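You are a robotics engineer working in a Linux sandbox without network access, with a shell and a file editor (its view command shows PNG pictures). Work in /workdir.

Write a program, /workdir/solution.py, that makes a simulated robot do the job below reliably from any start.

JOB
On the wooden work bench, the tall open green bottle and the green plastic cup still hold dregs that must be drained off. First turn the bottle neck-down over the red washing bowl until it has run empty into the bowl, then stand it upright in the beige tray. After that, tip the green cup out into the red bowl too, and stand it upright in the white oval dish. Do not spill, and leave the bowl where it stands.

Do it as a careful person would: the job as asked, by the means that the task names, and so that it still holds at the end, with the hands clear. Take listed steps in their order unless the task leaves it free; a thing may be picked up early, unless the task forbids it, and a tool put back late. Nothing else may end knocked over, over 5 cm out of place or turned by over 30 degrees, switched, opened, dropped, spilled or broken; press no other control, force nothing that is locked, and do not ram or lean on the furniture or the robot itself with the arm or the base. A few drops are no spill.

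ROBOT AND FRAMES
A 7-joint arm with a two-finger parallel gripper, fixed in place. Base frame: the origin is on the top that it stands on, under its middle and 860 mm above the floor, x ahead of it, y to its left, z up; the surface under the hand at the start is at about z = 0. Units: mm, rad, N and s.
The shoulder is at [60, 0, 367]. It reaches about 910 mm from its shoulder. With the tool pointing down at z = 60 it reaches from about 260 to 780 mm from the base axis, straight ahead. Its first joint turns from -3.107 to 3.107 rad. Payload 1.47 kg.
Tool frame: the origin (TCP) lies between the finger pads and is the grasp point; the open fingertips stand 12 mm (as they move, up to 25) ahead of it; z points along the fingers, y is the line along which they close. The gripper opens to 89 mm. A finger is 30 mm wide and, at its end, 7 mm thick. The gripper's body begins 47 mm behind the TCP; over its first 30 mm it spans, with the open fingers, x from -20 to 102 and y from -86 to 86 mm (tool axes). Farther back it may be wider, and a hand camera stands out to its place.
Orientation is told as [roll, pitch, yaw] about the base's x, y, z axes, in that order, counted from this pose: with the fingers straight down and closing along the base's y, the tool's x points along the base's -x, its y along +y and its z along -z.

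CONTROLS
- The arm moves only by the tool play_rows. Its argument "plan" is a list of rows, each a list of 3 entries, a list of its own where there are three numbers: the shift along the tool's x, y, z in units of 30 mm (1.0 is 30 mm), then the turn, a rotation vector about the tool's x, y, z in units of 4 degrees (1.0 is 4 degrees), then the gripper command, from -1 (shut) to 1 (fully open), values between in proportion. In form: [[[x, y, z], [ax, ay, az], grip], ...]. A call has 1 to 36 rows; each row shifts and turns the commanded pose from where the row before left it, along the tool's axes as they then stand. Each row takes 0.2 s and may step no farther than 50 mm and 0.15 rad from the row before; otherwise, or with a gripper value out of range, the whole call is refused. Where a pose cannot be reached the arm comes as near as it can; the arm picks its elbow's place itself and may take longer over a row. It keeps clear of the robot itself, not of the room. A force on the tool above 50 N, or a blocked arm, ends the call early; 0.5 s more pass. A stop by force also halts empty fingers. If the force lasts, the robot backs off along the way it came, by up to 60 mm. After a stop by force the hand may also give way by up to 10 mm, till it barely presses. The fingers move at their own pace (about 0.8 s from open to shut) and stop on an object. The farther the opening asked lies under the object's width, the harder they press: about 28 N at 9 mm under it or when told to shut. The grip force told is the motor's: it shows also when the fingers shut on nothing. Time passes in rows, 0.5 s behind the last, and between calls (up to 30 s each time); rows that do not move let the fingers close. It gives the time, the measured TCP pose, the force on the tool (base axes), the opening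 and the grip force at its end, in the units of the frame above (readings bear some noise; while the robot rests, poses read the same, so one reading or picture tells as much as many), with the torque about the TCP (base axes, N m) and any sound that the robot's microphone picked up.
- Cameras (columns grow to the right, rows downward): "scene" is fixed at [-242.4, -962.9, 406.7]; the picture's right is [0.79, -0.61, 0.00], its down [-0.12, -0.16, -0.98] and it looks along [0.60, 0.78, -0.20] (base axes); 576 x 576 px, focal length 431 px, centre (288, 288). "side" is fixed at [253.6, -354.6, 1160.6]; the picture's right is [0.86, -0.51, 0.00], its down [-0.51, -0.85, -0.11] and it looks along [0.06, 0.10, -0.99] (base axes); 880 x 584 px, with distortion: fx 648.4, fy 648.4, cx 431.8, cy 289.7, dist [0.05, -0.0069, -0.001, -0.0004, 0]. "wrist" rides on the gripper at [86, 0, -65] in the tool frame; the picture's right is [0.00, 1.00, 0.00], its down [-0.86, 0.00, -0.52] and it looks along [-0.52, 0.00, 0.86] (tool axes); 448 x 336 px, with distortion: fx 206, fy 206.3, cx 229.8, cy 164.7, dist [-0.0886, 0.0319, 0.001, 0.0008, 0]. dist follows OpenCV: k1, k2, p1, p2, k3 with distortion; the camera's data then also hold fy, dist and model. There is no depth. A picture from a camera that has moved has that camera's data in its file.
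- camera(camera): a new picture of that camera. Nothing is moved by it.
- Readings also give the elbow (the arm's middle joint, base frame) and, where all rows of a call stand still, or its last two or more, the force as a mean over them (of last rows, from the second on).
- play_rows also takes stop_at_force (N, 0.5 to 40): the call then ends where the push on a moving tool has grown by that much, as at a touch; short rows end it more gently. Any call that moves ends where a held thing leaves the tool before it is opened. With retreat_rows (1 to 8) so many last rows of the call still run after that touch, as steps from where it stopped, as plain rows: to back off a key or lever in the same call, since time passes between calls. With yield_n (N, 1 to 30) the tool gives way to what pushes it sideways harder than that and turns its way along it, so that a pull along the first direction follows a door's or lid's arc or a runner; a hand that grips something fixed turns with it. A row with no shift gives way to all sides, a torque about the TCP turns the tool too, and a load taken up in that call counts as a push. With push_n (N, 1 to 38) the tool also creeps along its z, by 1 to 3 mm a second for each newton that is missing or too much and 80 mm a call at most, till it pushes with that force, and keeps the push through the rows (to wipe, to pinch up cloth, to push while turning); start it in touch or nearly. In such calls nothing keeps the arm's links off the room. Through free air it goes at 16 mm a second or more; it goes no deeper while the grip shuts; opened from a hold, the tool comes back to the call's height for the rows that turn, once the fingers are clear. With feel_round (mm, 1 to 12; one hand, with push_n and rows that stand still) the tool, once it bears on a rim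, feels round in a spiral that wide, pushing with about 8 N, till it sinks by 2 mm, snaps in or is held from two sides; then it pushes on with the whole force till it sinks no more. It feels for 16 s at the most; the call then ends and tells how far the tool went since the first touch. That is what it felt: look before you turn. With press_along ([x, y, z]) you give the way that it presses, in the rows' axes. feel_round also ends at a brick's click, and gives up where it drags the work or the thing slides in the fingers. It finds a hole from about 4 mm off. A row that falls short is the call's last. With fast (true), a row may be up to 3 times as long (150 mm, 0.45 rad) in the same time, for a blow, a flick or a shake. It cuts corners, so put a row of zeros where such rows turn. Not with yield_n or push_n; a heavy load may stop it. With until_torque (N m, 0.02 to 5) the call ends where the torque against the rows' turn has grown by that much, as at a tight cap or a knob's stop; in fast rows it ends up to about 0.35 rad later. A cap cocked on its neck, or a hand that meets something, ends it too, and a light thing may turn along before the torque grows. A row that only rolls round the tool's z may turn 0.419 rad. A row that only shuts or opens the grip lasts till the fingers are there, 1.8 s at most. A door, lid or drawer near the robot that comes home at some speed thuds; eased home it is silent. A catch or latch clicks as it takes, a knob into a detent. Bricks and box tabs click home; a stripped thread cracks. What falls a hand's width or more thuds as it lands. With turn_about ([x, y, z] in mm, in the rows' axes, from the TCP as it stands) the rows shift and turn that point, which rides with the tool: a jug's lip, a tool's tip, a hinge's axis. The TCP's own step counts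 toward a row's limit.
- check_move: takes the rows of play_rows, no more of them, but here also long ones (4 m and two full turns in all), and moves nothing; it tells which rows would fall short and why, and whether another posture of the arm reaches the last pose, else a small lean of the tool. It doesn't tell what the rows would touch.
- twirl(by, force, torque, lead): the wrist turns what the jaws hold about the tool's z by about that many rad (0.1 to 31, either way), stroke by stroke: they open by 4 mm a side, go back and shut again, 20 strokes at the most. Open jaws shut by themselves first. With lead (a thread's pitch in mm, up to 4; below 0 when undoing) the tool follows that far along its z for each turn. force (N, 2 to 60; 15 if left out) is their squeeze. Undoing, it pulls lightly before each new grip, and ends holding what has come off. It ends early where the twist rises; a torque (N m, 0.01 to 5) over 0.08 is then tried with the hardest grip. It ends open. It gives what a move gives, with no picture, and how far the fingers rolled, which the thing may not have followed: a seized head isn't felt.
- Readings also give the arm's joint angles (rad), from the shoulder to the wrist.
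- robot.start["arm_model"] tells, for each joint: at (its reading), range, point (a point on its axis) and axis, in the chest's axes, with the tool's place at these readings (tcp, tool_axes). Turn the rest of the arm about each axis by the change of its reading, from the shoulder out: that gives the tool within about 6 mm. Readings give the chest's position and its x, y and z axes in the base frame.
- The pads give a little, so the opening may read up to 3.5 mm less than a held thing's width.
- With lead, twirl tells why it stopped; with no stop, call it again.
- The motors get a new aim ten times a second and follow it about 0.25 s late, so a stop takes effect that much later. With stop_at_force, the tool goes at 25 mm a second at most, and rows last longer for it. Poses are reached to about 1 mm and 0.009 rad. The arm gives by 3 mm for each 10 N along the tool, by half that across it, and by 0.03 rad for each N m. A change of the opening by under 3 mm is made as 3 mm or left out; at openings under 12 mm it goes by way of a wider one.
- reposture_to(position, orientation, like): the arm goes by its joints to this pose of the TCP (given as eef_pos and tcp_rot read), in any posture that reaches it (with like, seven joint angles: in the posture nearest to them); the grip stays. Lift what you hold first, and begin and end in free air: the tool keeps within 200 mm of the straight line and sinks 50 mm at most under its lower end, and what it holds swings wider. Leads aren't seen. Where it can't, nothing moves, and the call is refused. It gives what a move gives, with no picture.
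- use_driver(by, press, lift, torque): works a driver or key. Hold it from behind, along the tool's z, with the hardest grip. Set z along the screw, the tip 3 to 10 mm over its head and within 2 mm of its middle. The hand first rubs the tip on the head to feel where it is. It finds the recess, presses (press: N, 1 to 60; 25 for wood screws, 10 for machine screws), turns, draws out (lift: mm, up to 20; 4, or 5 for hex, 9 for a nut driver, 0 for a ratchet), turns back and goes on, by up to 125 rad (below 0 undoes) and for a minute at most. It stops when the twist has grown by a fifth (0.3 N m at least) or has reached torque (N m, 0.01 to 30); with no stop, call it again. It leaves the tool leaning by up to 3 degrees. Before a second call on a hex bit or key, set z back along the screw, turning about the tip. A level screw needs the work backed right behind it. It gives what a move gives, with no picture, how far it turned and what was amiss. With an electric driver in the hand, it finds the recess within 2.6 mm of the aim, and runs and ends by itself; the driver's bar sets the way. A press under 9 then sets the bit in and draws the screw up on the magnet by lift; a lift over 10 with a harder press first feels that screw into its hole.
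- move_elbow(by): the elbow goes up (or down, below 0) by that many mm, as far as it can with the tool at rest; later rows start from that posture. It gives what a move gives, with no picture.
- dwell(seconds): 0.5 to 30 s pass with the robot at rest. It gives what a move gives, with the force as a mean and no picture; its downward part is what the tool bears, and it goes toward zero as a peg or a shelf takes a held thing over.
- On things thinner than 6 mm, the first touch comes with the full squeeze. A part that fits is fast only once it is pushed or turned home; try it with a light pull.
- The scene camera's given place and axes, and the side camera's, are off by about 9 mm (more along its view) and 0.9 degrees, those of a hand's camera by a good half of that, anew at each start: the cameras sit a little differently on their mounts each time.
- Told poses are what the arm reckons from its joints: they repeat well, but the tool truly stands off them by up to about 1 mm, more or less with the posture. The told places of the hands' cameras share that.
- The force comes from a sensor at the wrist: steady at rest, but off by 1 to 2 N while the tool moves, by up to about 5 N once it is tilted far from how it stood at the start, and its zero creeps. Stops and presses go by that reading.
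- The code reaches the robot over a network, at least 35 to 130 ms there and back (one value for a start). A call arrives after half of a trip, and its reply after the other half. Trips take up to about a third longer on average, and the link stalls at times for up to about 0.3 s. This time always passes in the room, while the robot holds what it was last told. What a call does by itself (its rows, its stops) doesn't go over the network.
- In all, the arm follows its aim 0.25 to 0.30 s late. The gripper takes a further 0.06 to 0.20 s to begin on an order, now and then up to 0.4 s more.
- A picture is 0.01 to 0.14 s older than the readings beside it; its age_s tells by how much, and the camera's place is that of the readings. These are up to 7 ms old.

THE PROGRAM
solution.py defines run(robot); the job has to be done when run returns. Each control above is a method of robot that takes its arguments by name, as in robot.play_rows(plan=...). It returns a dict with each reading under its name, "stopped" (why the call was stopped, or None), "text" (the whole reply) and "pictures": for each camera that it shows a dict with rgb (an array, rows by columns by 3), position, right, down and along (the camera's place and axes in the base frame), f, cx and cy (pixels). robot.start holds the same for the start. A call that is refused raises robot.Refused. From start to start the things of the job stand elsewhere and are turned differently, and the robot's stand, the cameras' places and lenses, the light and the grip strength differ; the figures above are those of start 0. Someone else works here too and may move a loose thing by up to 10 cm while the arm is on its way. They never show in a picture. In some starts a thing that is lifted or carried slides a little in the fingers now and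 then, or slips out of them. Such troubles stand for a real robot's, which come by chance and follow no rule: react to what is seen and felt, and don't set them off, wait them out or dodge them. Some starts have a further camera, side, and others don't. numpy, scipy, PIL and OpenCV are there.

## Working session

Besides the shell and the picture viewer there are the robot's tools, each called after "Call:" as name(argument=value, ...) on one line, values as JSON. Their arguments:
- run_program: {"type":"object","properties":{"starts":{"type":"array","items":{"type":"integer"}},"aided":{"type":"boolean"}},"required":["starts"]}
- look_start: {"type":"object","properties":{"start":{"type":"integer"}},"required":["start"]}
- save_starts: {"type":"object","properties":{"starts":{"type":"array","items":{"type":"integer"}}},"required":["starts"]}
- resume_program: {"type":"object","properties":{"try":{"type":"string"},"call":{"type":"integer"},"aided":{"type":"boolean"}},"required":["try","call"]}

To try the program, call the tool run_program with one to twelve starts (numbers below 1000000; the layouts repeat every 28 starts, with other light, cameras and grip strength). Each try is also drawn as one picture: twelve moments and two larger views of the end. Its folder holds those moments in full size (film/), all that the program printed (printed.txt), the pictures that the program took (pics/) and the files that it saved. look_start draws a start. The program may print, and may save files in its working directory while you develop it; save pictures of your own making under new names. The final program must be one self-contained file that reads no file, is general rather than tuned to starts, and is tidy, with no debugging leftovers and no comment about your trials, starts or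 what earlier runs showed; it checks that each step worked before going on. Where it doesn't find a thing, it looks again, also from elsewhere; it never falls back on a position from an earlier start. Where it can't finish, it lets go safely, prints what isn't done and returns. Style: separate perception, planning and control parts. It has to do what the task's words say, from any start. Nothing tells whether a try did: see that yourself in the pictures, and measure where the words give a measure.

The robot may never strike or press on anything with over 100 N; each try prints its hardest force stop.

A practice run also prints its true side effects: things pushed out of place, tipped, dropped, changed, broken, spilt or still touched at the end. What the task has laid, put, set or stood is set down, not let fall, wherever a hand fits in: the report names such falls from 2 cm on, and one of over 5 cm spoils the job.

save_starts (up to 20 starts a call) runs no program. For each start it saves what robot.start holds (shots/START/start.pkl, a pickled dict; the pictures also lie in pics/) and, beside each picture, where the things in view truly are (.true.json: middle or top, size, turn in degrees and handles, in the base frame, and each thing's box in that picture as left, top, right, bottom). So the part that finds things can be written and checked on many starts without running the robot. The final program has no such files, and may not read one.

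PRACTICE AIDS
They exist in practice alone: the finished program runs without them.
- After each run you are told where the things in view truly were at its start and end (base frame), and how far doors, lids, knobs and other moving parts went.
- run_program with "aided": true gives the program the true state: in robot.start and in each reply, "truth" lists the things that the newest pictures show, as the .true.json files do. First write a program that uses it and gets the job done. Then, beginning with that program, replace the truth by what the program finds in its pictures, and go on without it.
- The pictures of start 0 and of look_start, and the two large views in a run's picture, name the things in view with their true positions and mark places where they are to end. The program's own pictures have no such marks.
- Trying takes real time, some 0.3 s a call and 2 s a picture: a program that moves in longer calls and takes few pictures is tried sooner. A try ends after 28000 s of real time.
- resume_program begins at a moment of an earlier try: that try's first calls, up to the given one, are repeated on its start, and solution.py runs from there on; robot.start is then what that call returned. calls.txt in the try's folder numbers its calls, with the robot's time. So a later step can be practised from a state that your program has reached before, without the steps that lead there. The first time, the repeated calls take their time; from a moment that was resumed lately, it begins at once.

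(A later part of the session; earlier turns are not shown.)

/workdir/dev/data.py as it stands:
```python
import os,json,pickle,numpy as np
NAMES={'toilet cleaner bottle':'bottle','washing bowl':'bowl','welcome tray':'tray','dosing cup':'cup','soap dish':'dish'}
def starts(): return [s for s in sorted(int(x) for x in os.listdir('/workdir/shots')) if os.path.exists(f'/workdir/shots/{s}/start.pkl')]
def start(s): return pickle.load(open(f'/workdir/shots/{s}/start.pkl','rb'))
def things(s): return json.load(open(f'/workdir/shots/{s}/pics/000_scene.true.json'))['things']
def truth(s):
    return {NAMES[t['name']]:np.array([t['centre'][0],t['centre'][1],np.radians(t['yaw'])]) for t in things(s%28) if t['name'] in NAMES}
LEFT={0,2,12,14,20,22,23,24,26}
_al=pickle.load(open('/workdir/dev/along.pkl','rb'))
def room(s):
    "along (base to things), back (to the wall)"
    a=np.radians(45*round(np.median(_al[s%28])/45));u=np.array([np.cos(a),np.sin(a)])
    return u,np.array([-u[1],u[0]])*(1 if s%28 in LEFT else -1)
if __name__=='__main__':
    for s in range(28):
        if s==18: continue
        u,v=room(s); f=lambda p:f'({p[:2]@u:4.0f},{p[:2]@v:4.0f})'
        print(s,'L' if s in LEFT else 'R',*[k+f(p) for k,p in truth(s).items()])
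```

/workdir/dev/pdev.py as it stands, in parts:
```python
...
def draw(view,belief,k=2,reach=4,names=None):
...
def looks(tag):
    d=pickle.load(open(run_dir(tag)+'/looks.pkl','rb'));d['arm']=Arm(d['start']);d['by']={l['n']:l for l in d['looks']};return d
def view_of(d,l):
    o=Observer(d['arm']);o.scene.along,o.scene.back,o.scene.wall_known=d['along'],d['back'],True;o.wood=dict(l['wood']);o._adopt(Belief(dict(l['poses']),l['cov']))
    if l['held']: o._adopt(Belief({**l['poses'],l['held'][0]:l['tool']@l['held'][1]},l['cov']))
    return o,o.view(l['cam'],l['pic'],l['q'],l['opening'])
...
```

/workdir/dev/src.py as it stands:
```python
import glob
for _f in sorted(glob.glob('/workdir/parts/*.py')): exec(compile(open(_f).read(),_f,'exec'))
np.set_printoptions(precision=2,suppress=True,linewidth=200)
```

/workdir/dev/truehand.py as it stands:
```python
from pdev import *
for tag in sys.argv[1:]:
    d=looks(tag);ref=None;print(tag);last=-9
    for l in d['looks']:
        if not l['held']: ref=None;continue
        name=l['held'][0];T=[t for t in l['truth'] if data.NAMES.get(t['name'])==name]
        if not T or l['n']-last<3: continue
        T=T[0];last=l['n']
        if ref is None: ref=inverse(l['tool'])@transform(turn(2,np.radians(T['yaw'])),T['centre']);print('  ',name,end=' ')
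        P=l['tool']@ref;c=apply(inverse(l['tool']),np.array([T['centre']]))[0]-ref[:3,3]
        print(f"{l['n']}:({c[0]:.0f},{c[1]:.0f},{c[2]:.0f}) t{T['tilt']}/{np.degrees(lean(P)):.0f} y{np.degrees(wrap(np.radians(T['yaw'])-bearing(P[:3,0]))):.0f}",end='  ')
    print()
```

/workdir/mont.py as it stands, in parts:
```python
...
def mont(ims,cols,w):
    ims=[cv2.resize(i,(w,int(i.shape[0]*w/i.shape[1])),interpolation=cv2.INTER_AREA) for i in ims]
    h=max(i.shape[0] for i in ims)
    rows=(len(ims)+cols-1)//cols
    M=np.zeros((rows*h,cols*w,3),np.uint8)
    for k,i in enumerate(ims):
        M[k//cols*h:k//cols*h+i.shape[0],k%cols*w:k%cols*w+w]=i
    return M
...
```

Call:
run_program(starts=[0,1,2,3,4,5,7,8], aided=true)

```text
start 0: the program ran to its end; ended at 230 s after 133 calls; force stops 0; side effects: none; picture: runs/011_start0/film.png
truly, at the start (base frame, mm): toilet cleaner bottle middle [620.0, -551.0, 132.0], turned -99.0 degrees; washing bowl middle [549.0, -345.0, 40.0], turned -45.0 degrees; welcome tray middle [347.0, -134.0, 18.0], turned -30.0 degrees; dosing cup middle [367.0, -494.0, 35.0], turned -146.0 degrees; soap dish middle [92.0, -199.0, 26.0], turned 0.0 degrees; guest shampoo bottle middle [670.0, -15.0, 509.0], turned -38.0 degrees; guest shampoo bottle middle [700.0, -43.0, 509.0], turned -40.0 degrees; guest shampoo cap middle [670.0, -15.0, 544.0], turned -38.0 degrees; tape drawer middle [587.0, 174.0, 365.0], slid to 0.0 (shut 0.0, open 110.0); washer seals drawer middle [587.0, 174.0, 440.0], slid to 0.0 (shut 0.0, open 110.0); guest shampoo cap middle [700.0, -43.0, 544.0], turned -40.0 degrees; guest shampoo bottle middle [728.0, -70.0, 509.0], turned -46.0 degrees; mat suckers drawer middle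 [587.0, 174.0, 515.0], slid to 0.0 (shut 0.0, open 110.0); guest shampoo cap middle [728.0, -70.0, 544.0], turned -46.0 degrees; ultraviolet steriliser start button middle [498.0, -39.0, 46.0], slid to -0.0 (shut 0.0, open 3.0); nipples drawer middle [506.0, 255.0, 365.0], slid to 0.0 (shut 0.0, open 110.0)
truly, at the end (base frame, mm): toilet cleaner bottle middle [346.0, -134.0, 136.0], turned -115.0 degrees; washing bowl middle [549.0, -345.0, 40.0], turned -45.0 degrees; welcome tray middle [347.0, -134.0, 18.0], turned -30.0 degrees; dosing cup middle [142.0, -263.0, 68.0], turned 101.0 degrees; soap dish middle [142.0, -263.0, 26.0], turned 0.0 degrees; tap aerator middle [212.0, -28.0, 6.0], turned -45.0 degrees; descaler tablet middle [293.0, 32.0, 6.0], turned 5.0 degrees; descaler tablet middle [251.0, 53.0, 6.0], turned -45.0 degrees; reading glasses middle [141.0, 71.0, 7.0], turned -37.0 degrees
truly, parts that move: tape drawer slides from 0 (shut) to 110 (open) mm: 0 at the start, 0 to 0 on the way, 0 at the end; washer seals drawer slides from 0 (shut) to 110 (open) mm: 0 at the start, 0 to 0 on the way, 0 at the end; mat suckers drawer slides from 0 (shut) to 110 (open) mm: 0 at the start, 0 to 0 on the way, 0 at the end; ultraviolet steriliser start button slides from 0 (shut) to 3 (open) mm: -0 at the start, -0 to -0 on the way, -0 at the end; nipples drawer slides from 0 (shut) to 110 (open) mm: 0 at the start, 0 to 0 on the way, 0 at the end; electric toothbrush on button slides from 0 (shut) to 3 (open) mm: -0 at the start, -0 to -0 on the way, -0 at the end; battery tester test button slides from 0 (shut) to 3 (open) mm: -0 at the start, -0 to -0 on the way, -0 at the end; label printer switch turns from 0 (shut) to 14 (open) degrees: -0 at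 the start, -0 to -0 on the way, -0 at the end

start 1: the program ran to its end; ended at 164 s after 97 calls; force stops 0; side effects: none; picture: runs/011_start1/film.png
truly, at the start (base frame, mm): toilet cleaner bottle middle [212.0, 252.0, 132.0], turned 136.0 degrees; washing bowl middle [375.0, 108.0, 40.0], turned 33.0 degrees; welcome tray middle [556.0, 283.0, 18.0], turned 123.0 degrees; dosing cup middle [452.0, 483.0, 35.0], turned 177.0 degrees; soap dish middle [585.0, 575.0, 26.0], turned -179.0 degrees
truly, at the end (base frame, mm): toilet cleaner bottle middle [560.0, 283.0, 136.0], turned 148.0 degrees; washing bowl middle [375.0, 108.0, 40.0], turned 33.0 degrees; welcome tray middle [556.0, 283.0, 18.0], turned 122.0 degrees; dosing cup middle [583.0, 575.0, 68.0], turned -169.0 degrees; soap dish middle [585.0, 575.0, 26.0], turned -180.0 degrees; tap aerator middle [714.0, 460.0, 6.0], turned -135.0 degrees; reading glasses middle [813.0, 530.0, 7.0], turned -127.0 degrees; descaler tablet middle [795.0, 421.0, 6.0], turned -135.0 degrees; descaler tablet middle [774.0, 378.0, 6.0], turned -85.0 degrees; bench batteries drawer middle [678.0, 602.0, -140.0], slid to 0.0 (shut 0.0, open 370.0)
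truly, parts that move: electric toothbrush on button slides from 0 (shut) to 3 (open) mm: -0 at the start, -0 to -0 on the way, -0 at the end; battery tester test button slides from 0 (shut) to 3 (open) mm: -0 at the start, -0 to -0 on the way, -0 at the end; battery charger charge button slides from 0 (shut) to 3 (open) mm: -0 at the start, -0 to -0 on the way, -0 at the end; ultraviolet steriliser start button slides from 0 (shut) to 3 (open) mm: -0 at the start, -0 to -0 on the way, -0 at the end; ultraviolet steriliser lid turns from 0 (shut) to 105 (open) degrees: -0 at the start, -0 to -0 on the way, -0 at the end; ultrasonic cleaner start button slides from 0 (shut) to 3 (open) mm: -0 at the start, -0 to -0 on the way, -0 at the end; bench batteries drawer slides from 0 (shut) to 370 (open) mm: 0 at the start, 0 to 0 on the way, 0 at the end; bench candles drawer slides from 0 (shut) to 370 (open) mm: 0 at the start, 0 to 0 on the way, 0 at the end

start 2: the program ran to its end; ended at 159 s after 97 calls; force stops 0; side effects: none; picture: runs/011_start2/film.png
truly, at the start (base frame, mm): toilet cleaner bottle middle [488.0, 452.0, 132.0], turned -123.0 degrees; washing bowl middle [368.0, 594.0, 40.0], turned 45.0 degrees; welcome tray middle [151.0, 402.0, 18.0], turned 44.0 degrees; dosing cup middle [298.0, 312.0, 35.0], turned 13.0 degrees; soap dish middle [236.0, 130.0, 26.0], turned -102.0 degrees
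truly, at the end (base frame, mm): toilet cleaner bottle middle [151.0, 401.0, 136.0], turned -46.0 degrees; washing bowl middle [368.0, 594.0, 40.0], turned 45.0 degrees; welcome tray middle [151.0, 402.0, 18.0], turned 44.0 degrees; dosing cup middle [236.0, 129.0, 68.0], turned 45.0 degrees; soap dish middle [236.0, 130.0, 26.0], turned -102.0 degrees; tap aerator middle [28.0, 283.0, 6.0], turned 45.0 degrees; bench batteries drawer middle [65.0, 140.0, -140.0], slid to 0.0 (shut 0.0, open 370.0); reading glasses middle [-71.0, 212.0, 7.0], turned 53.0 degrees
truly, parts that move: electric toothbrush on button slides from 0 (shut) to 3 (open) mm: -0 at the start, -0 to -0 on the way, -0 at the end; battery tester test button slides from 0 (shut) to 3 (open) mm: -0 at the start, -0 to -0 on the way, -0 at the end; battery charger charge button slides from 0 (shut) to 3 (open) mm: -0 at the start, -0 to -0 on the way, -0 at the end; ultraviolet steriliser start button slides from 0 (shut) to 3 (open) mm: -0 at the start, -0 to -0 on the way, -0 at the end; ultraviolet steriliser lid turns from 0 (shut) to 105 (open) degrees: -0 at the start, -0 to -0 on the way, -0 at the end; ultrasonic cleaner start button slides from 0 (shut) to 3 (open) mm: -0 at the start, -0 to -0 on the way, -0 at the end; bench batteries drawer slides from 0 (shut) to 370 (open) mm: 0 at the start, 0 to 0 on the way, 0 at the end; bench candles drawer slides from 0 (shut) to 370 (open) mm: 0 at the start, 0 to 0 on the way, 0 at the end

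start 3: the program ran to its end; ended at 158 s after 94 calls; force stops 0; side effects: none; picture: runs/011_start3/film.png
truly, at the start (base frame, mm): toilet cleaner bottle middle [232.0, 265.0, 132.0], turned 15.0 degrees; washing bowl middle [410.0, 184.0, 40.0], turned -135.0 degrees; welcome tray middle [666.0, 381.0, 18.0], turned -55.0 degrees; dosing cup middle [332.0, 350.0, 35.0], turned -140.0 degrees; soap dish middle [496.0, 553.0, 26.0], turned 164.0 degrees; white toothbrush head middle [310.0, 2.0, 185.0], turned -135.0 degrees; electric toothbrush on button middle [301.0, 10.0, 115.0], slid to -0.0 (shut 0.0, open 3.0); electric toothbrush middle [311.0, 0.0, 86.0], turned -135.0 degrees; guest shower gel bottle middle [595.0, -130.0, 509.0], turned -138.0 degrees; guest shower gel bottle middle [623.0, -101.0, 509.0], turned -139.0 degrees; guest shampoo cap middle [212.0, -42.0, 74.0], turned -125.0 degrees; guest shower gel bottle middle [653.0, -72.0, 509.0], turned -132.0 degrees; guest conditioner bottle middle [543.0, -184.0, 509.0], turned -129.0 degrees; guest conditioner bottle middle [515.0, -213.0, 509.0], turned -133.0 degrees; guest shampoo bottle middle [707.0, -21.0, 509.0], turned -136.0 degrees; guest shampoo cap middle [707.0, -21.0, 544.0], turned -136.0 degrees
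truly, at the end (base frame, mm): toilet cleaner bottle middle [685.0, 375.0, 136.0], turned 148.0 degrees; washing bowl middle [410.0, 184.0, 40.0], turned -135.0 degrees; welcome tray middle [666.0, 381.0, 18.0], turned -55.0 degrees; dosing cup middle [496.0, 554.0, 68.0], turned -94.0 degrees; soap dish middle [496.0, 553.0, 26.0], turned 164.0 degrees; tap aerator middle [749.0, 495.0, 6.0], turned -135.0 degrees
truly, parts that move: electric toothbrush on button slides from 0 (shut) to 3 (open) mm: -0 at the start, -0 to -0 on the way, -0 at the end; battery tester test button slides from 0 (shut) to 3 (open) mm: -0 at the start, -0 to -0 on the way, -0 at the end; battery charger charge button slides from 0 (shut) to 3 (open) mm: -0 at the start, -0 to -0 on the way, -0 at the end; ultraviolet steriliser start button slides from 0 (shut) to 3 (open) mm: -0 at the start, -0 to -0 on the way, -0 at the end; ultraviolet steriliser lid turns from 0 (shut) to 105 (open) degrees: -0 at the start, -0 to -0 on the way, -0 at the end; ultrasonic cleaner start button slides from 0 (shut) to 3 (open) mm: -0 at the start, -0 to -0 on the way, -0 at the end; bench batteries drawer slides from 0 (shut) to 370 (open) mm: 0 at the start, 0 to 0 on the way, 0 at the end; bench candles drawer slides from 0 (shut) to 370 (open) mm: 0 at the start, 0 to 0 on the way, 0 at the end

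start 4: the program ran to its end; ended at 186 s after 118 calls; force stops 0; side effects: none; picture: runs/011_start4/film.png
truly, at the start (base frame, mm): toilet cleaner bottle middle [255.0, -180.0, 132.0], turned -75.0 degrees; washing bowl middle [176.0, -422.0, 40.0], turned -133.0 degrees; welcome tray middle [342.0, -629.0, 18.0], turned 60.0 degrees; dosing cup middle [402.0, -321.0, 35.0], turned 177.0 degrees; soap dish middle [648.0, -605.0, 26.0], turned -34.0 degrees; white toothbrush head middle [2.0, -310.0, 185.0], turned 135.0 degrees; electric toothbrush on button middle [10.0, -301.0, 115.0], slid to -0.0 (shut 0.0, open 3.0); guest shower gel bottle middle [-130.0, -595.0, 509.0], turned 132.0 degrees; electric toothbrush middle [0.0, -311.0, 86.0], turned 135.0 degrees; guest shampoo bottle middle [-21.0, -707.0, 509.0], turned 134.0 degrees; guest shower gel cap middle [-130.0, -595.0, 544.0], turned 132.0 degrees; guest shampoo bottle middle [7.0, -735.0, 509.0], turned 140.0 degrees; guest conditioner bottle middle [-184.0, -543.0, 509.0], turned 141.0 degrees; guest shampoo cap middle [-21.0, -707.0, 544.0], turned 134.0 degrees; guest shampoo bottle middle [37.0, -763.0, 509.0], turned 142.0 degrees; guest shampoo cap middle [7.0, -735.0, 544.0], turned 140.0 degrees
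truly, at the end (base frame, mm): toilet cleaner bottle middle [346.0, -629.0, 136.0], turned 46.0 degrees; washing bowl middle [176.0, -422.0, 40.0], turned -133.0 degrees; welcome tray middle [342.0, -629.0, 18.0], turned 60.0 degrees; dosing cup middle [645.0, -604.0, 69.0], turned -99.0 degrees; soap dish middle [648.0, -605.0, 26.0], turned -34.0 degrees; tap aerator middle [495.0, -750.0, 6.0], turned 135.0 degrees; reading glasses middle [566.0, -849.0, 7.0], turned 143.0 degrees; descaler tablet middle [456.0, -831.0, 6.0], turned 135.0 degrees; descaler tablet middle [414.0, -810.0, 6.0], turned -175.0 degrees; bench batteries drawer middle [637.0, -713.0, -140.0], slid to 0.0 (shut 0.0, open 370.0)
truly, parts that move: electric toothbrush on button slides from 0 (shut) to 3 (open) mm: -0 at the start, -0 to -0 on the way, -0 at the end; battery tester test button slides from 0 (shut) to 3 (open) mm: -0 at the start, -0 to -0 on the way, -0 at the end; battery charger charge button slides from 0 (shut) to 3 (open) mm: -0 at the start, -0 to -0 on the way, -0 at the end; ultraviolet steriliser start button slides from 0 (shut) to 3 (open) mm: -0 at the start, -0 to -0 on the way, -0 at the end; ultraviolet steriliser lid turns from 0 (shut) to 105 (open) degrees: -0 at the start, -0 to -0 on the way, -0 at the end; ultrasonic cleaner start button slides from 0 (shut) to 3 (open) mm: -0 at the start, -0 to -0 on the way, -0 at the end; bench batteries drawer slides from 0 (shut) to 370 (open) mm: 0 at the start, 0 to 0 on the way, 0 at the end; bench candles drawer slides from 0 (shut) to 370 (open) mm: 0 at the start, 0 to 0 on the way, 0 at the end

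start 5: the program ran to its end; ended at 167 s after 97 calls; force stops 0; side effects: none; picture: runs/011_start5/film.png
truly, at the start (base frame, mm): toilet cleaner bottle middle [163.0, 281.0, 132.0], turned -33.0 degrees; washing bowl middle [364.0, 175.0, 40.0], turned -132.0 degrees; welcome tray middle [643.0, 308.0, 18.0], turned 42.0 degrees; dosing cup middle [327.0, 432.0, 35.0], turned 155.0 degrees; soap dish middle [546.0, 648.0, 26.0], turned -61.0 degrees; white toothbrush head middle [310.0, 2.0, 185.0], turned -135.0 degrees; guest shower gel bottle middle [595.0, -130.0, 509.0], turned -138.0 degrees; guest conditioner bottle middle [543.0, -184.0, 509.0], turned -129.0 degrees; guest shower gel bottle middle [623.0, -101.0, 509.0], turned -139.0 degrees; guest conditioner bottle middle [515.0, -213.0, 509.0], turned -133.0 degrees; guest conditioner cap middle [543.0, -184.0, 544.0], turned -129.0 degrees; guest shower gel bottle middle [653.0, -72.0, 509.0], turned -132.0 degrees; guest shower gel cap middle [623.0, -101.0, 544.0], turned -139.0 degrees; guest conditioner cap middle [515.0, -213.0, 544.0], turned -133.0 degrees; electric toothbrush on button middle [301.0, 10.0, 115.0], slid to -0.0 (shut 0.0, open 3.0); guest shower gel cap middle [653.0, -72.0, 544.0], turned -132.0 degrees
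truly, at the end (base frame, mm): toilet cleaner bottle middle [643.0, 309.0, 136.0], turned -46.0 degrees; washing bowl middle [364.0, 175.0, 40.0], turned -132.0 degrees; welcome tray middle [643.0, 308.0, 18.0], turned 42.0 degrees; dosing cup middle [544.0, 651.0, 69.0], turned -127.0 degrees; soap dish middle [546.0, 648.0, 26.0], turned -61.0 degrees; tap aerator middle [749.0, 495.0, 6.0], turned -135.0 degrees; reading glasses middle [848.0, 566.0, 7.0], turned -127.0 degrees; bench batteries drawer middle [713.0, 638.0, -140.0], slid to 0.0 (shut 0.0, open 370.0); descaler tablet middle [831.0, 456.0, 6.0], turned -135.0 degrees
truly, parts that move: electric toothbrush on button slides from 0 (shut) to 3 (open) mm: -0 at the start, -0 to -0 on the way, -0 at the end; battery tester test button slides from 0 (shut) to 3 (open) mm: -0 at the start, -0 to -0 on the way, -0 at the end; battery charger charge button slides from 0 (shut) to 3 (open) mm: -0 at the start, -0 to -0 on the way, -0 at the end; ultraviolet steriliser start button slides from 0 (shut) to 3 (open) mm: -0 at the start, -0 to -0 on the way, -0 at the end; ultraviolet steriliser lid turns from 0 (shut) to 105 (open) degrees: -0 at the start, -0 to -0 on the way, -0 at the end; ultrasonic cleaner start button slides from 0 (shut) to 3 (open) mm: -0 at the start, -0 to -0 on the way, -0 at the end; tape drawer slides from 0 (shut) to 110 (open) mm: 0 at the start, 0 to 0 on the way, 0 at the end; bench batteries drawer slides from 0 (shut) to 370 (open) mm: 0 at the start, 0 to 0 on the way, 0 at the end

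start 7: the program ran to its end; ended at 205 s after 130 calls; force stops 0; side effects: none; picture: runs/011_start7/film.png
truly, at the start (base frame, mm): toilet cleaner bottle middle [197.0, 284.0, 132.0], turned -134.0 degrees; washing bowl middle [436.0, 173.0, 40.0], turned -135.0 degrees; welcome tray middle [666.0, 335.0, 18.0], turned 39.0 degrees; dosing cup middle [401.0, 428.0, 35.0], turned 172.0 degrees; soap dish middle [631.0, 602.0, 26.0], turned -115.0 degrees; white toothbrush head middle [310.0, 2.0, 185.0], turned -135.0 degrees; electric toothbrush on button middle [301.0, 10.0, 115.0], slid to -0.0 (shut 0.0, open 3.0); guest shampoo bottle middle [707.0, -21.0, 509.0], turned -136.0 degrees; guest shower gel bottle middle [653.0, -72.0, 509.0], turned -132.0 degrees; guest shampoo bottle middle [735.0, 7.0, 509.0], turned -130.0 degrees; guest shampoo bottle middle [763.0, 37.0, 509.0], turned -128.0 degrees; guest shower gel bottle middle [623.0, -101.0, 509.0], turned -139.0 degrees; electric toothbrush middle [311.0, 0.0, 86.0], turned -135.0 degrees; guest shampoo cap middle [707.0, -21.0, 544.0], turned -136.0 degrees; guest shower gel cap middle [653.0, -72.0, 544.0], turned -132.0 degrees; guest shampoo cap middle [735.0, 7.0, 544.0], turned -130.0 degrees
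truly, at the end (base frame, mm): toilet cleaner bottle middle [667.0, 334.0, 136.0], turned -47.0 degrees; washing bowl middle [436.0, 173.0, 40.0], turned -135.0 degrees; welcome tray middle [666.0, 335.0, 18.0], turned 39.0 degrees; dosing cup middle [631.0, 602.0, 69.0], turned -129.0 degrees; soap dish middle [631.0, 602.0, 26.0], turned -115.0 degrees; tap aerator middle [749.0, 495.0, 6.0], turned -135.0 degrees; reading glasses middle [848.0, 566.0, 7.0], turned -127.0 degrees; descaler tablet middle [831.0, 456.0, 6.0], turned -135.0 degrees; descaler tablet middle [810.0, 414.0, 6.0], turned -85.0 degrees; bench batteries drawer middle [713.0, 638.0, -140.0], slid to 0.0 (shut 0.0, open 370.0); ultrasonic cleaner start button middle [962.0, 424.0, 109.0], slid to -0.0 (shut 0.0, open 3.0); ultraviolet steriliser start button middle [738.0, 209.0, 46.0], slid to -0.0 (shut 0.0, open 3.0)
truly, parts that move: electric toothbrush on button slides from 0 (shut) to 3 (open) mm: -0 at the start, -0 to -0 on the way, -0 at the end; battery tester test button slides from 0 (shut) to 3 (open) mm: -0 at the start, -0 to -0 on the way, -0 at the end; battery charger charge button slides from 0 (shut) to 3 (open) mm: -0 at the start, -0 to -0 on the way, -0 at the end; ultraviolet steriliser start button slides from 0 (shut) to 3 (open) mm: -0 at the start, -0 to -0 on the way, -0 at the end; ultraviolet steriliser lid turns from 0 (shut) to 105 (open) degrees: -0 at the start, -0 to -0 on the way, -0 at the end; ultrasonic cleaner start button slides from 0 (shut) to 3 (open) mm: -0 at the start, -0 to -0 on the way, -0 at the end; tape drawer slides from 0 (shut) to 110 (open) mm: 0 at the start, 0 to 0 on the way, 0 at the end; bench batteries drawer slides from 0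 (shut) to 370 (open) mm: 0 at the start, 0 to 0 on the way, 0 at the end

start 8: the program ran to its end; ended at 153 s after 93 calls; force stops 0; side effects: none; picture: runs/011_start8/film.png
truly, at the start (base frame, mm): toilet cleaner bottle middle [274.0, 389.0, 132.0], turned 133.0 degrees; washing bowl middle [410.0, 184.0, 40.0], turned -135.0 degrees; welcome tray middle [639.0, 411.0, 18.0], turned 131.0 degrees; dosing cup middle [400.0, 494.0, 35.0], turned -160.0 degrees; soap dish middle [519.0, 591.0, 26.0], turned 139.0 degrees; white toothbrush head middle [310.0, 2.0, 185.0], turned -135.0 degrees; electric toothbrush on button middle [301.0, 10.0, 115.0], slid to -0.0 (shut 0.0, open 3.0); guest shower gel bottle middle [595.0, -130.0, 509.0], turned -138.0 degrees; guest shower gel bottle middle [653.0, -72.0, 509.0], turned -132.0 degrees; guest conditioner bottle middle [543.0, -184.0, 509.0], turned -129.0 degrees; electric toothbrush middle [311.0, 0.0, 86.0], turned -135.0 degrees; guest shower gel cap middle [653.0, -72.0, 544.0], turned -132.0 degrees; guest conditioner bottle middle [515.0, -213.0, 509.0], turned -133.0 degrees; guest shampoo bottle middle [707.0, -21.0, 509.0], turned -136.0 degrees; guest shampoo cap middle [707.0, -21.0, 544.0], turned -136.0 degrees; guest shampoo bottle middle [735.0, 7.0, 509.0], turned -130.0 degrees
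truly, at the end (base frame, mm): toilet cleaner bottle middle [640.0, 413.0, 136.0], turned 171.0 degrees; washing bowl middle [410.0, 184.0, 40.0], turned -135.0 degrees; welcome tray middle [639.0, 411.0, 18.0], turned 131.0 degrees; dosing cup middle [518.0, 592.0, 69.0], turned -152.0 degrees; soap dish middle [519.0, 591.0, 26.0], turned 139.0 degrees; tap aerator middle [750.0, 495.0, 6.0], turned -135.0 degrees; descaler tablet middle [810.0, 414.0, 6.0], turned -85.0 degrees
truly, parts that move: electric toothbrush on button slides from 0 (shut) to 3 (open) mm: -0 at the start, -0 to -0 on the way, -0 at the end; battery tester test button slides from 0 (shut) to 3 (open) mm: -0 at the start, -0 to -0 on the way, -0 at the end; battery charger charge button slides from 0 (shut) to 3 (open) mm: -0 at the start, -0 to -0 on the way, -0 at the end; ultraviolet steriliser start button slides from 0 (shut) to 3 (open) mm: -0 at the start, -0 to -0 on the way, -0 at the end; ultraviolet steriliser lid turns from 0 (shut) to 105 (open) degrees: -0 at the start, -0 to -0 on the way, -0 at the end; ultrasonic cleaner start button slides from 0 (shut) to 3 (open) mm: -0 at the start, -0 to -0 on the way, -0 at the end; bench batteries drawer slides from 0 (shut) to 370 (open) mm: 0 at the start, 0 to 0 on the way, 0 at the end; bench candles drawer slides from 0 (shut) to 370 (open) mm: 0 at the start, 0 to 0 on the way, 0 at the end
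```

```bash
cd /workdir; cat > dev/lg.py <<'E'
import sys,re,glob
full='-v' in sys.argv
for tag in [a for a in sys.argv[1:] if a!='-v']:
  for dd in sorted(glob.glob(f'/workdir/runs/{tag}*'),key=lambda s:(s.split('_')[0],int(s.split('start')[1]))):
    out=[];worst={}
    for l in open(dd+'/log.txt'):
        l=l.rstrip()
        if l.startswith('      '):
            for n,x,y,z in re.findall(r'(\w{3})\([\d.,]+\)(-?\d+),(-?\d+),(-?\d+)',l):
                e=(int(x)**2+int(y)**2+int(z)**2)**.5
                if e>6.5: out.append(f'!{n}({x},{y},{z})')
            continue
        m=re.match(r'\[(\d+) (\d+)s\] (\w+) ?(.*)',l)
        if not m: out.append(l[:200]);continue
        n,t,k,r=m.groups()
        if k=='check':
            big=[x for x in re.findall(r'\w+=\S+',r) if 'None' in x or float(x.split('=')[1])>5]
            if big: out.append(f'{n}:'+' '.join(big))
        elif k=='travel':
            if not r.endswith('None'): out.append(f'{n}:travel {r[:40]}')
        elif k in('plan','replan','pour','place','turn'):
            if full or k in('plan','turn'): out.append(f'{n}:{k} '+r.replace('False ','').replace('bottle','b').replace('cup','c'))
        elif k=='weights':
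            if r.count(',')>2: out.append(f'{n}:w {r}')
        elif k=='gripped':
            if full: out.append(f'{n}:g {r}')
        elif k=='touch':
            if full or abs(float(r.split()[1]))>3 or 'False' in r: out.append(f'{n}:touch {r}')
        elif k=='survey':
            if r: out.append('missing '+r)
        elif k=='end': out.append(r)
        else: out.append(f'{n}:{k} {r[:90]}')
    print(dd.split('/')[-1],' | '.join(out))
E
python3 dev/lg.py -v 011
```

```text
011_start0 15:plan b True c13.0 sk260 pi40 ro0 sp2 le280 | 22:replan b True c13.3 sk260 pi40 ro0 sp0 le280 | 28:g 30.7 27.6 | 33:turn b c13.1 sp0 le280 | 38:touch True -1.4 | 41:cup=None | 42:plan b c6.5 sk0 pi19 ro0 si-50 ti163 fa166 sp0 le110 | 52:replan b c6.5 sk0 pi19 ro0 si-70 ti163 fa180 sp0 le110 | 58:g 67.5 28.1 | 63:pour b c6.3 si-70 ti163 fa179 sp0 le110 | 77:place b c2.1 sp0 le110 | 83:touch True -0.5 | 87:plan c c9.0 sk315 pi56 ro0 si-30 ti112 fa182 sp0 le110 | 96:bot=None dis=81.4 | 96:replan c c8.8 sk315 pi56 ro0 si-30 ti123 fa201 sp0 le110 | 102:g 68.5 25.0 | 107:bot=None | 107:pour c c8.2 si-30 ti123 fa201 sp0 le110 | 120:place c c3.3 sp0 le110 | 124:slid [ 1.72 -0.2   1.31] | 124:bot=None | 126:touch True -0.6 | 133:bot=None | cpu 36.2
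011_start1 13:plan b c7.7 sk180 pi19 ro180 si50 ti163 fa166 sp0 le110 | 18:replan b c7.8 sk180 pi19 ro180 si50 ti163 fa166 sp0 le110 | 20:bow=None | 22:bow=None | 24:g 67.2 27.3 | 29:pour b c6.1 si50 ti163 fa166 sp0 le110 | 43:place b c2.1 sp0 le110 | 49:touch True -0.1 | 53:plan c c12.0 sk345 pi26 ro0 si70 ti123 fa198 sp0 le280 | 59:bot=6.1 | 59:replan c c11.2 sk345 pi26 ro0 si70 ti123 fa168 sp0 le280 | 65:g 70.0 27.9 | 70:pour c c11.3 si70 ti112 fa167 sp0 le280 | 83:slid [3.6  0.25 1.22] | 83:place c c5.9 sp0 le280 | 88:slid [ 1.96 -0.05  1.41] | 90:touch True -0.4 | cpu 18.0
011_start2 13:plan b c6.6 sk0 pi19 ro0 si-70 ti163 fa180 sp0 le110 | 20:replan b c6.7 sk0 pi19 ro0 si-70 ti163 fa180 sp0 le110 | 26:g 67.5 28.0 | 31:pour b c6.5 si-70 ti163 fa180 sp0 le110 | 42:w -32.0,-37.0,-40.0,-37.0 | 46:slid [ 0.62 -0.2   1.8 ] | 46:place b c2.1 sp0 le110 | 50:slid [ 0.35 -0.31 -0.02] | 52:touch True 0.6 | 56:plan c c8.2 sk120 pi26 ro0 si30 ti123 fa165 sp0 le110 | 60:replan c c8.2 sk120 pi26 ro0 si30 ti123 fa165 sp0 le110 | 66:g 68.4 27.3 | 71:pour c c7.8 si30 ti123 fa165 sp0 le110 | 84:place c c4.2 sp0 le110 | 90:touch True 0.1 | cpu 17.6
011_start3 12:plan b c12.2 sk187 pi19 ro0 si110 ti163 fa224 sp0 le110 | 17:replan b c11.9 sk187 pi19 ro0 si50 ti149 fa160 sp0 le110 | 23:g 67.5 28.3 | 28:pour b c8.7 si50 ti149 fa160 sp0 le110 | !bot(-1,1,7) | 41:place b c2.0 sp0 le110 | 47:touch True 9.3 | 48:touch True 9.3 | 51:bot=17.4 | 52:plan c c8.1 sk255 pi46 ro0 si50 ti112 fa164 sp0 le110 | 57:replan c c8.2 sk255 pi46 ro0 si50 ti112 fa164 sp0 le110 | 63:g 70.7 27.2 | 68:pour c c7.8 si50 ti112 fa164 sp0 le110 | 72:slid [2.24 0.11 0.79] | 81:slid [ 1.39 -0.09  1.36] | 81:place c c3.5 sp0 le110 | 85:slid [-0.38 -0.82 -0.28] | 87:touch True 0.7 | cpu 15.6
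011_start4 13:plan b c8.2 sk7 pi19 ro180 si-50 ti163 fa166 sp0 le110 | 18:replan b c8.3 sk7 pi19 ro180 si-50 ti163 fa166 sp0 le110 | 20:bot=None | 20:setback the bottle is not where it was | 29:travel 1 the arm took another posture | 33:plan b c7.2 sk7 pi19 ro0 si70 ti163 fa180 sp0 le110 | 41:replan b c7.2 sk7 pi19 ro0 si70 ti163 fa180 sp0 le110 | 47:g 67.2 27.9 | 52:pour b c6.4 si70 ti163 fa180 sp0 le110 | 56:slid [-2.84  0.87 -1.86] | 66:slid [ -3.62  -0.59 -11.22] | 66:place b c1.9 sp0 le110 | 72:touch True 0.0 | 76:plan c c9.0 sk135 pi36 ro0 si30 ti112 fa163 sp0 le110 | 81:replan c c9.9 sk150 pi26 ro0 si30 ti123 fa165 sp0 le110 | 87:g 68.3 25.8 | 92:pour c c8.3 si30 ti123 fa165 sp0 le110 | 105:slid [3.83 0.2  1.2 ] | 105:place c c5.1 sp0 le110 | 109:slid [3.84 0.87 0.84] | 111:touch True -1.6 | cpu 23.3
011_start5 13:plan b c7.5 sk180 pi19 ro180 si50 ti163 fa166 sp0 le110 | 19:replan b c7.6 sk180 pi19 ro180 si50 ti163 fa166 sp0 le110 | 21:bow=None tra=None | !cup(5,4,-2) | 23:tra=None | !cup(6,4,-1) | 25:g 67.6 28.1 | 30:pour b c5.6 si50 ti163 fa165 sp0 le110 | 44:place b c2.0 sp0 le110 | 50:touch True -2.8 | 54:plan c c8.1 sk45 pi36 ro0 si30 ti123 fa169 sp0 le110 | 60:replan c c8.2 sk45 pi36 ro0 si30 ti123 fa169 sp0 le110 | 66:g 68.7 27.5 | 71:pour c c7.9 si30 ti123 fa168 sp0 le110 | 84:place c c4.0 sp0 le110 | 88:slid [0.6  0.21 1.72] | 90:touch True -0.9 | cpu 20.2
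011_start7 12:plan b c8.0 sk180 pi19 ro180 si-50 ti163 fa166 sp0 le110 | 17:replan b c7.8 sk180 pi19 ro180 si-50 ti163 fa166 sp0 le110 | 21:bot=None | 21:setback the bottle is not where it was | 34:plan b c8.0 sk187 pi19 ro180 si-50 ti163 fa166 sp0 le110 | 40:replan b c7.9 sk180 pi19 ro180 si-50 ti163 fa166 sp0 le110 | 46:g 67.6 28.1 | 51:pour b c5.8 si-50 ti163 fa166 sp0 le110 | 55:slid [-0.18 -0.79 -1.69] | 62:w 87.0,90.0,93.0,94.0 | 66:place b c2.0 sp0 le110 | 70:bow=7.1 | 72:touch True 1.1 | 75:bot=None | 75:setback the bottle is not where it was | 88:plan c c8.2 sk345 pi36 ro0 si50 ti123 fa172 sp0 le110 | 93:bow=7.3 | 93:replan c c9.0 sk0 pi36 ro0 si50 ti123 fa172 sp0 le110 | 99:g 70.3 27.9 | 104:pour c c7.8 si70 ti123 fa176 sp0 le110 | 117:place c c3.9 sp0 le110 | 123:touch True 0.4 | cpu 24.8
011_start8 12:plan b c6.5 sk180 pi19 ro0 si50 ti163 fa136 sp0 le110 | 17:replan b c6.3 sk180 pi19 ro0 si50 ti163 fa166 sp0 le110 | 23:g 67.2 27.7 | 28:pour b c6.0 si50 ti163 fa166 sp0 le110 | 42:place b c2.1 sp0 le110 | 48:touch True 0.4 | 52:plan c c8.4 sk0 pi36 ro0 si50 ti112 fa163 sp0 le110 | 56:replan c c8.3 sk0 pi36 ro0 si50 ti123 fa172 sp0 le110 | 62:g 68.7 28.1 | 67:pour c c8.0 si50 ti123 fa172 sp0 le110 | 80:place c c3.9 sp0 le110 | 86:touch True 1.1 | cpu 16.8
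```

```bash
cd /workdir/dev; export OMP_NUM_THREADS=1 OPENBLAS_NUM_THREADS=1; python truehand.py 011_start3 011_start4 011_start2; python -c "
from pdev import *
ims=[]
for tag,ns in (('011_start3',[24,40,44,51]),('011_start0',[41,94,95,96]),('011_start4',[20]),('011_start7',[21,75]),('011_start5',[21])):
    d=looks(tag)
    for n in ns:
        o,v=view_of(d,d['by'][n]);im=draw(v,o.belief);cv2.putText(im,tag[4:]+' '+str(n),(5,30),0,1,(0,0,255),2);ims.append(cv2.resize(im,(896,672)))
cv2.imwrite('/workdir/v/a.png',mont(ims,4,490))
"
```

```text
011_start3
   bottle 24:(0,0,0) t0/0 y0  27:(-0,0,1) t0/0 y0  30:(-0,1,0) t0/0 y0  39:(-7,0,0) t7/0 y1  43:(-7,0,-0) t8/0 y2     cup 64:(0,0,-0) t0/0 y0  67:(0,-1,0) t0/0 y0  70:(2,0,1) t2/0 y-5  79:(4,0,2) t3/0 y-8  83:(3,-1,2) t2/0 y-8  
011_start4
   bottle 48:(0,0,0) t0/0 y0  51:(-0,0,1) t1/0 y0  54:(-3,-0,-0) t2/0 y1  64:(-3,-0,-2) t7/0 y1  68:(-4,0,-1) t1/6 y2     cup 88:(0,0,-0) t0/0 y0  91:(1,0,-0) t0/0 y-0  94:(0,0,-0) t0/0 y-0  103:(3,1,0) t2/0 y-4  107:(6,1,-2) t3/1 y-4  
011_start2
   bottle 27:(0,0,0) t0/0 y0  30:(-1,0,0) t0/0 y-0  33:(-1,-0,0) t0/0 y-0  44:(-0,0,-0) t1/1 y-0  48:(-1,-0,1) t0/0 y-0     cup 67:(0,0,0) t0/0 y0  70:(1,0,0) t0/0 y0  73:(0,0,-1) t0/0 y-0  82:(0,0,-0) t0/0 y-0  86:(0,1,0) t0/0 y-1  
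```

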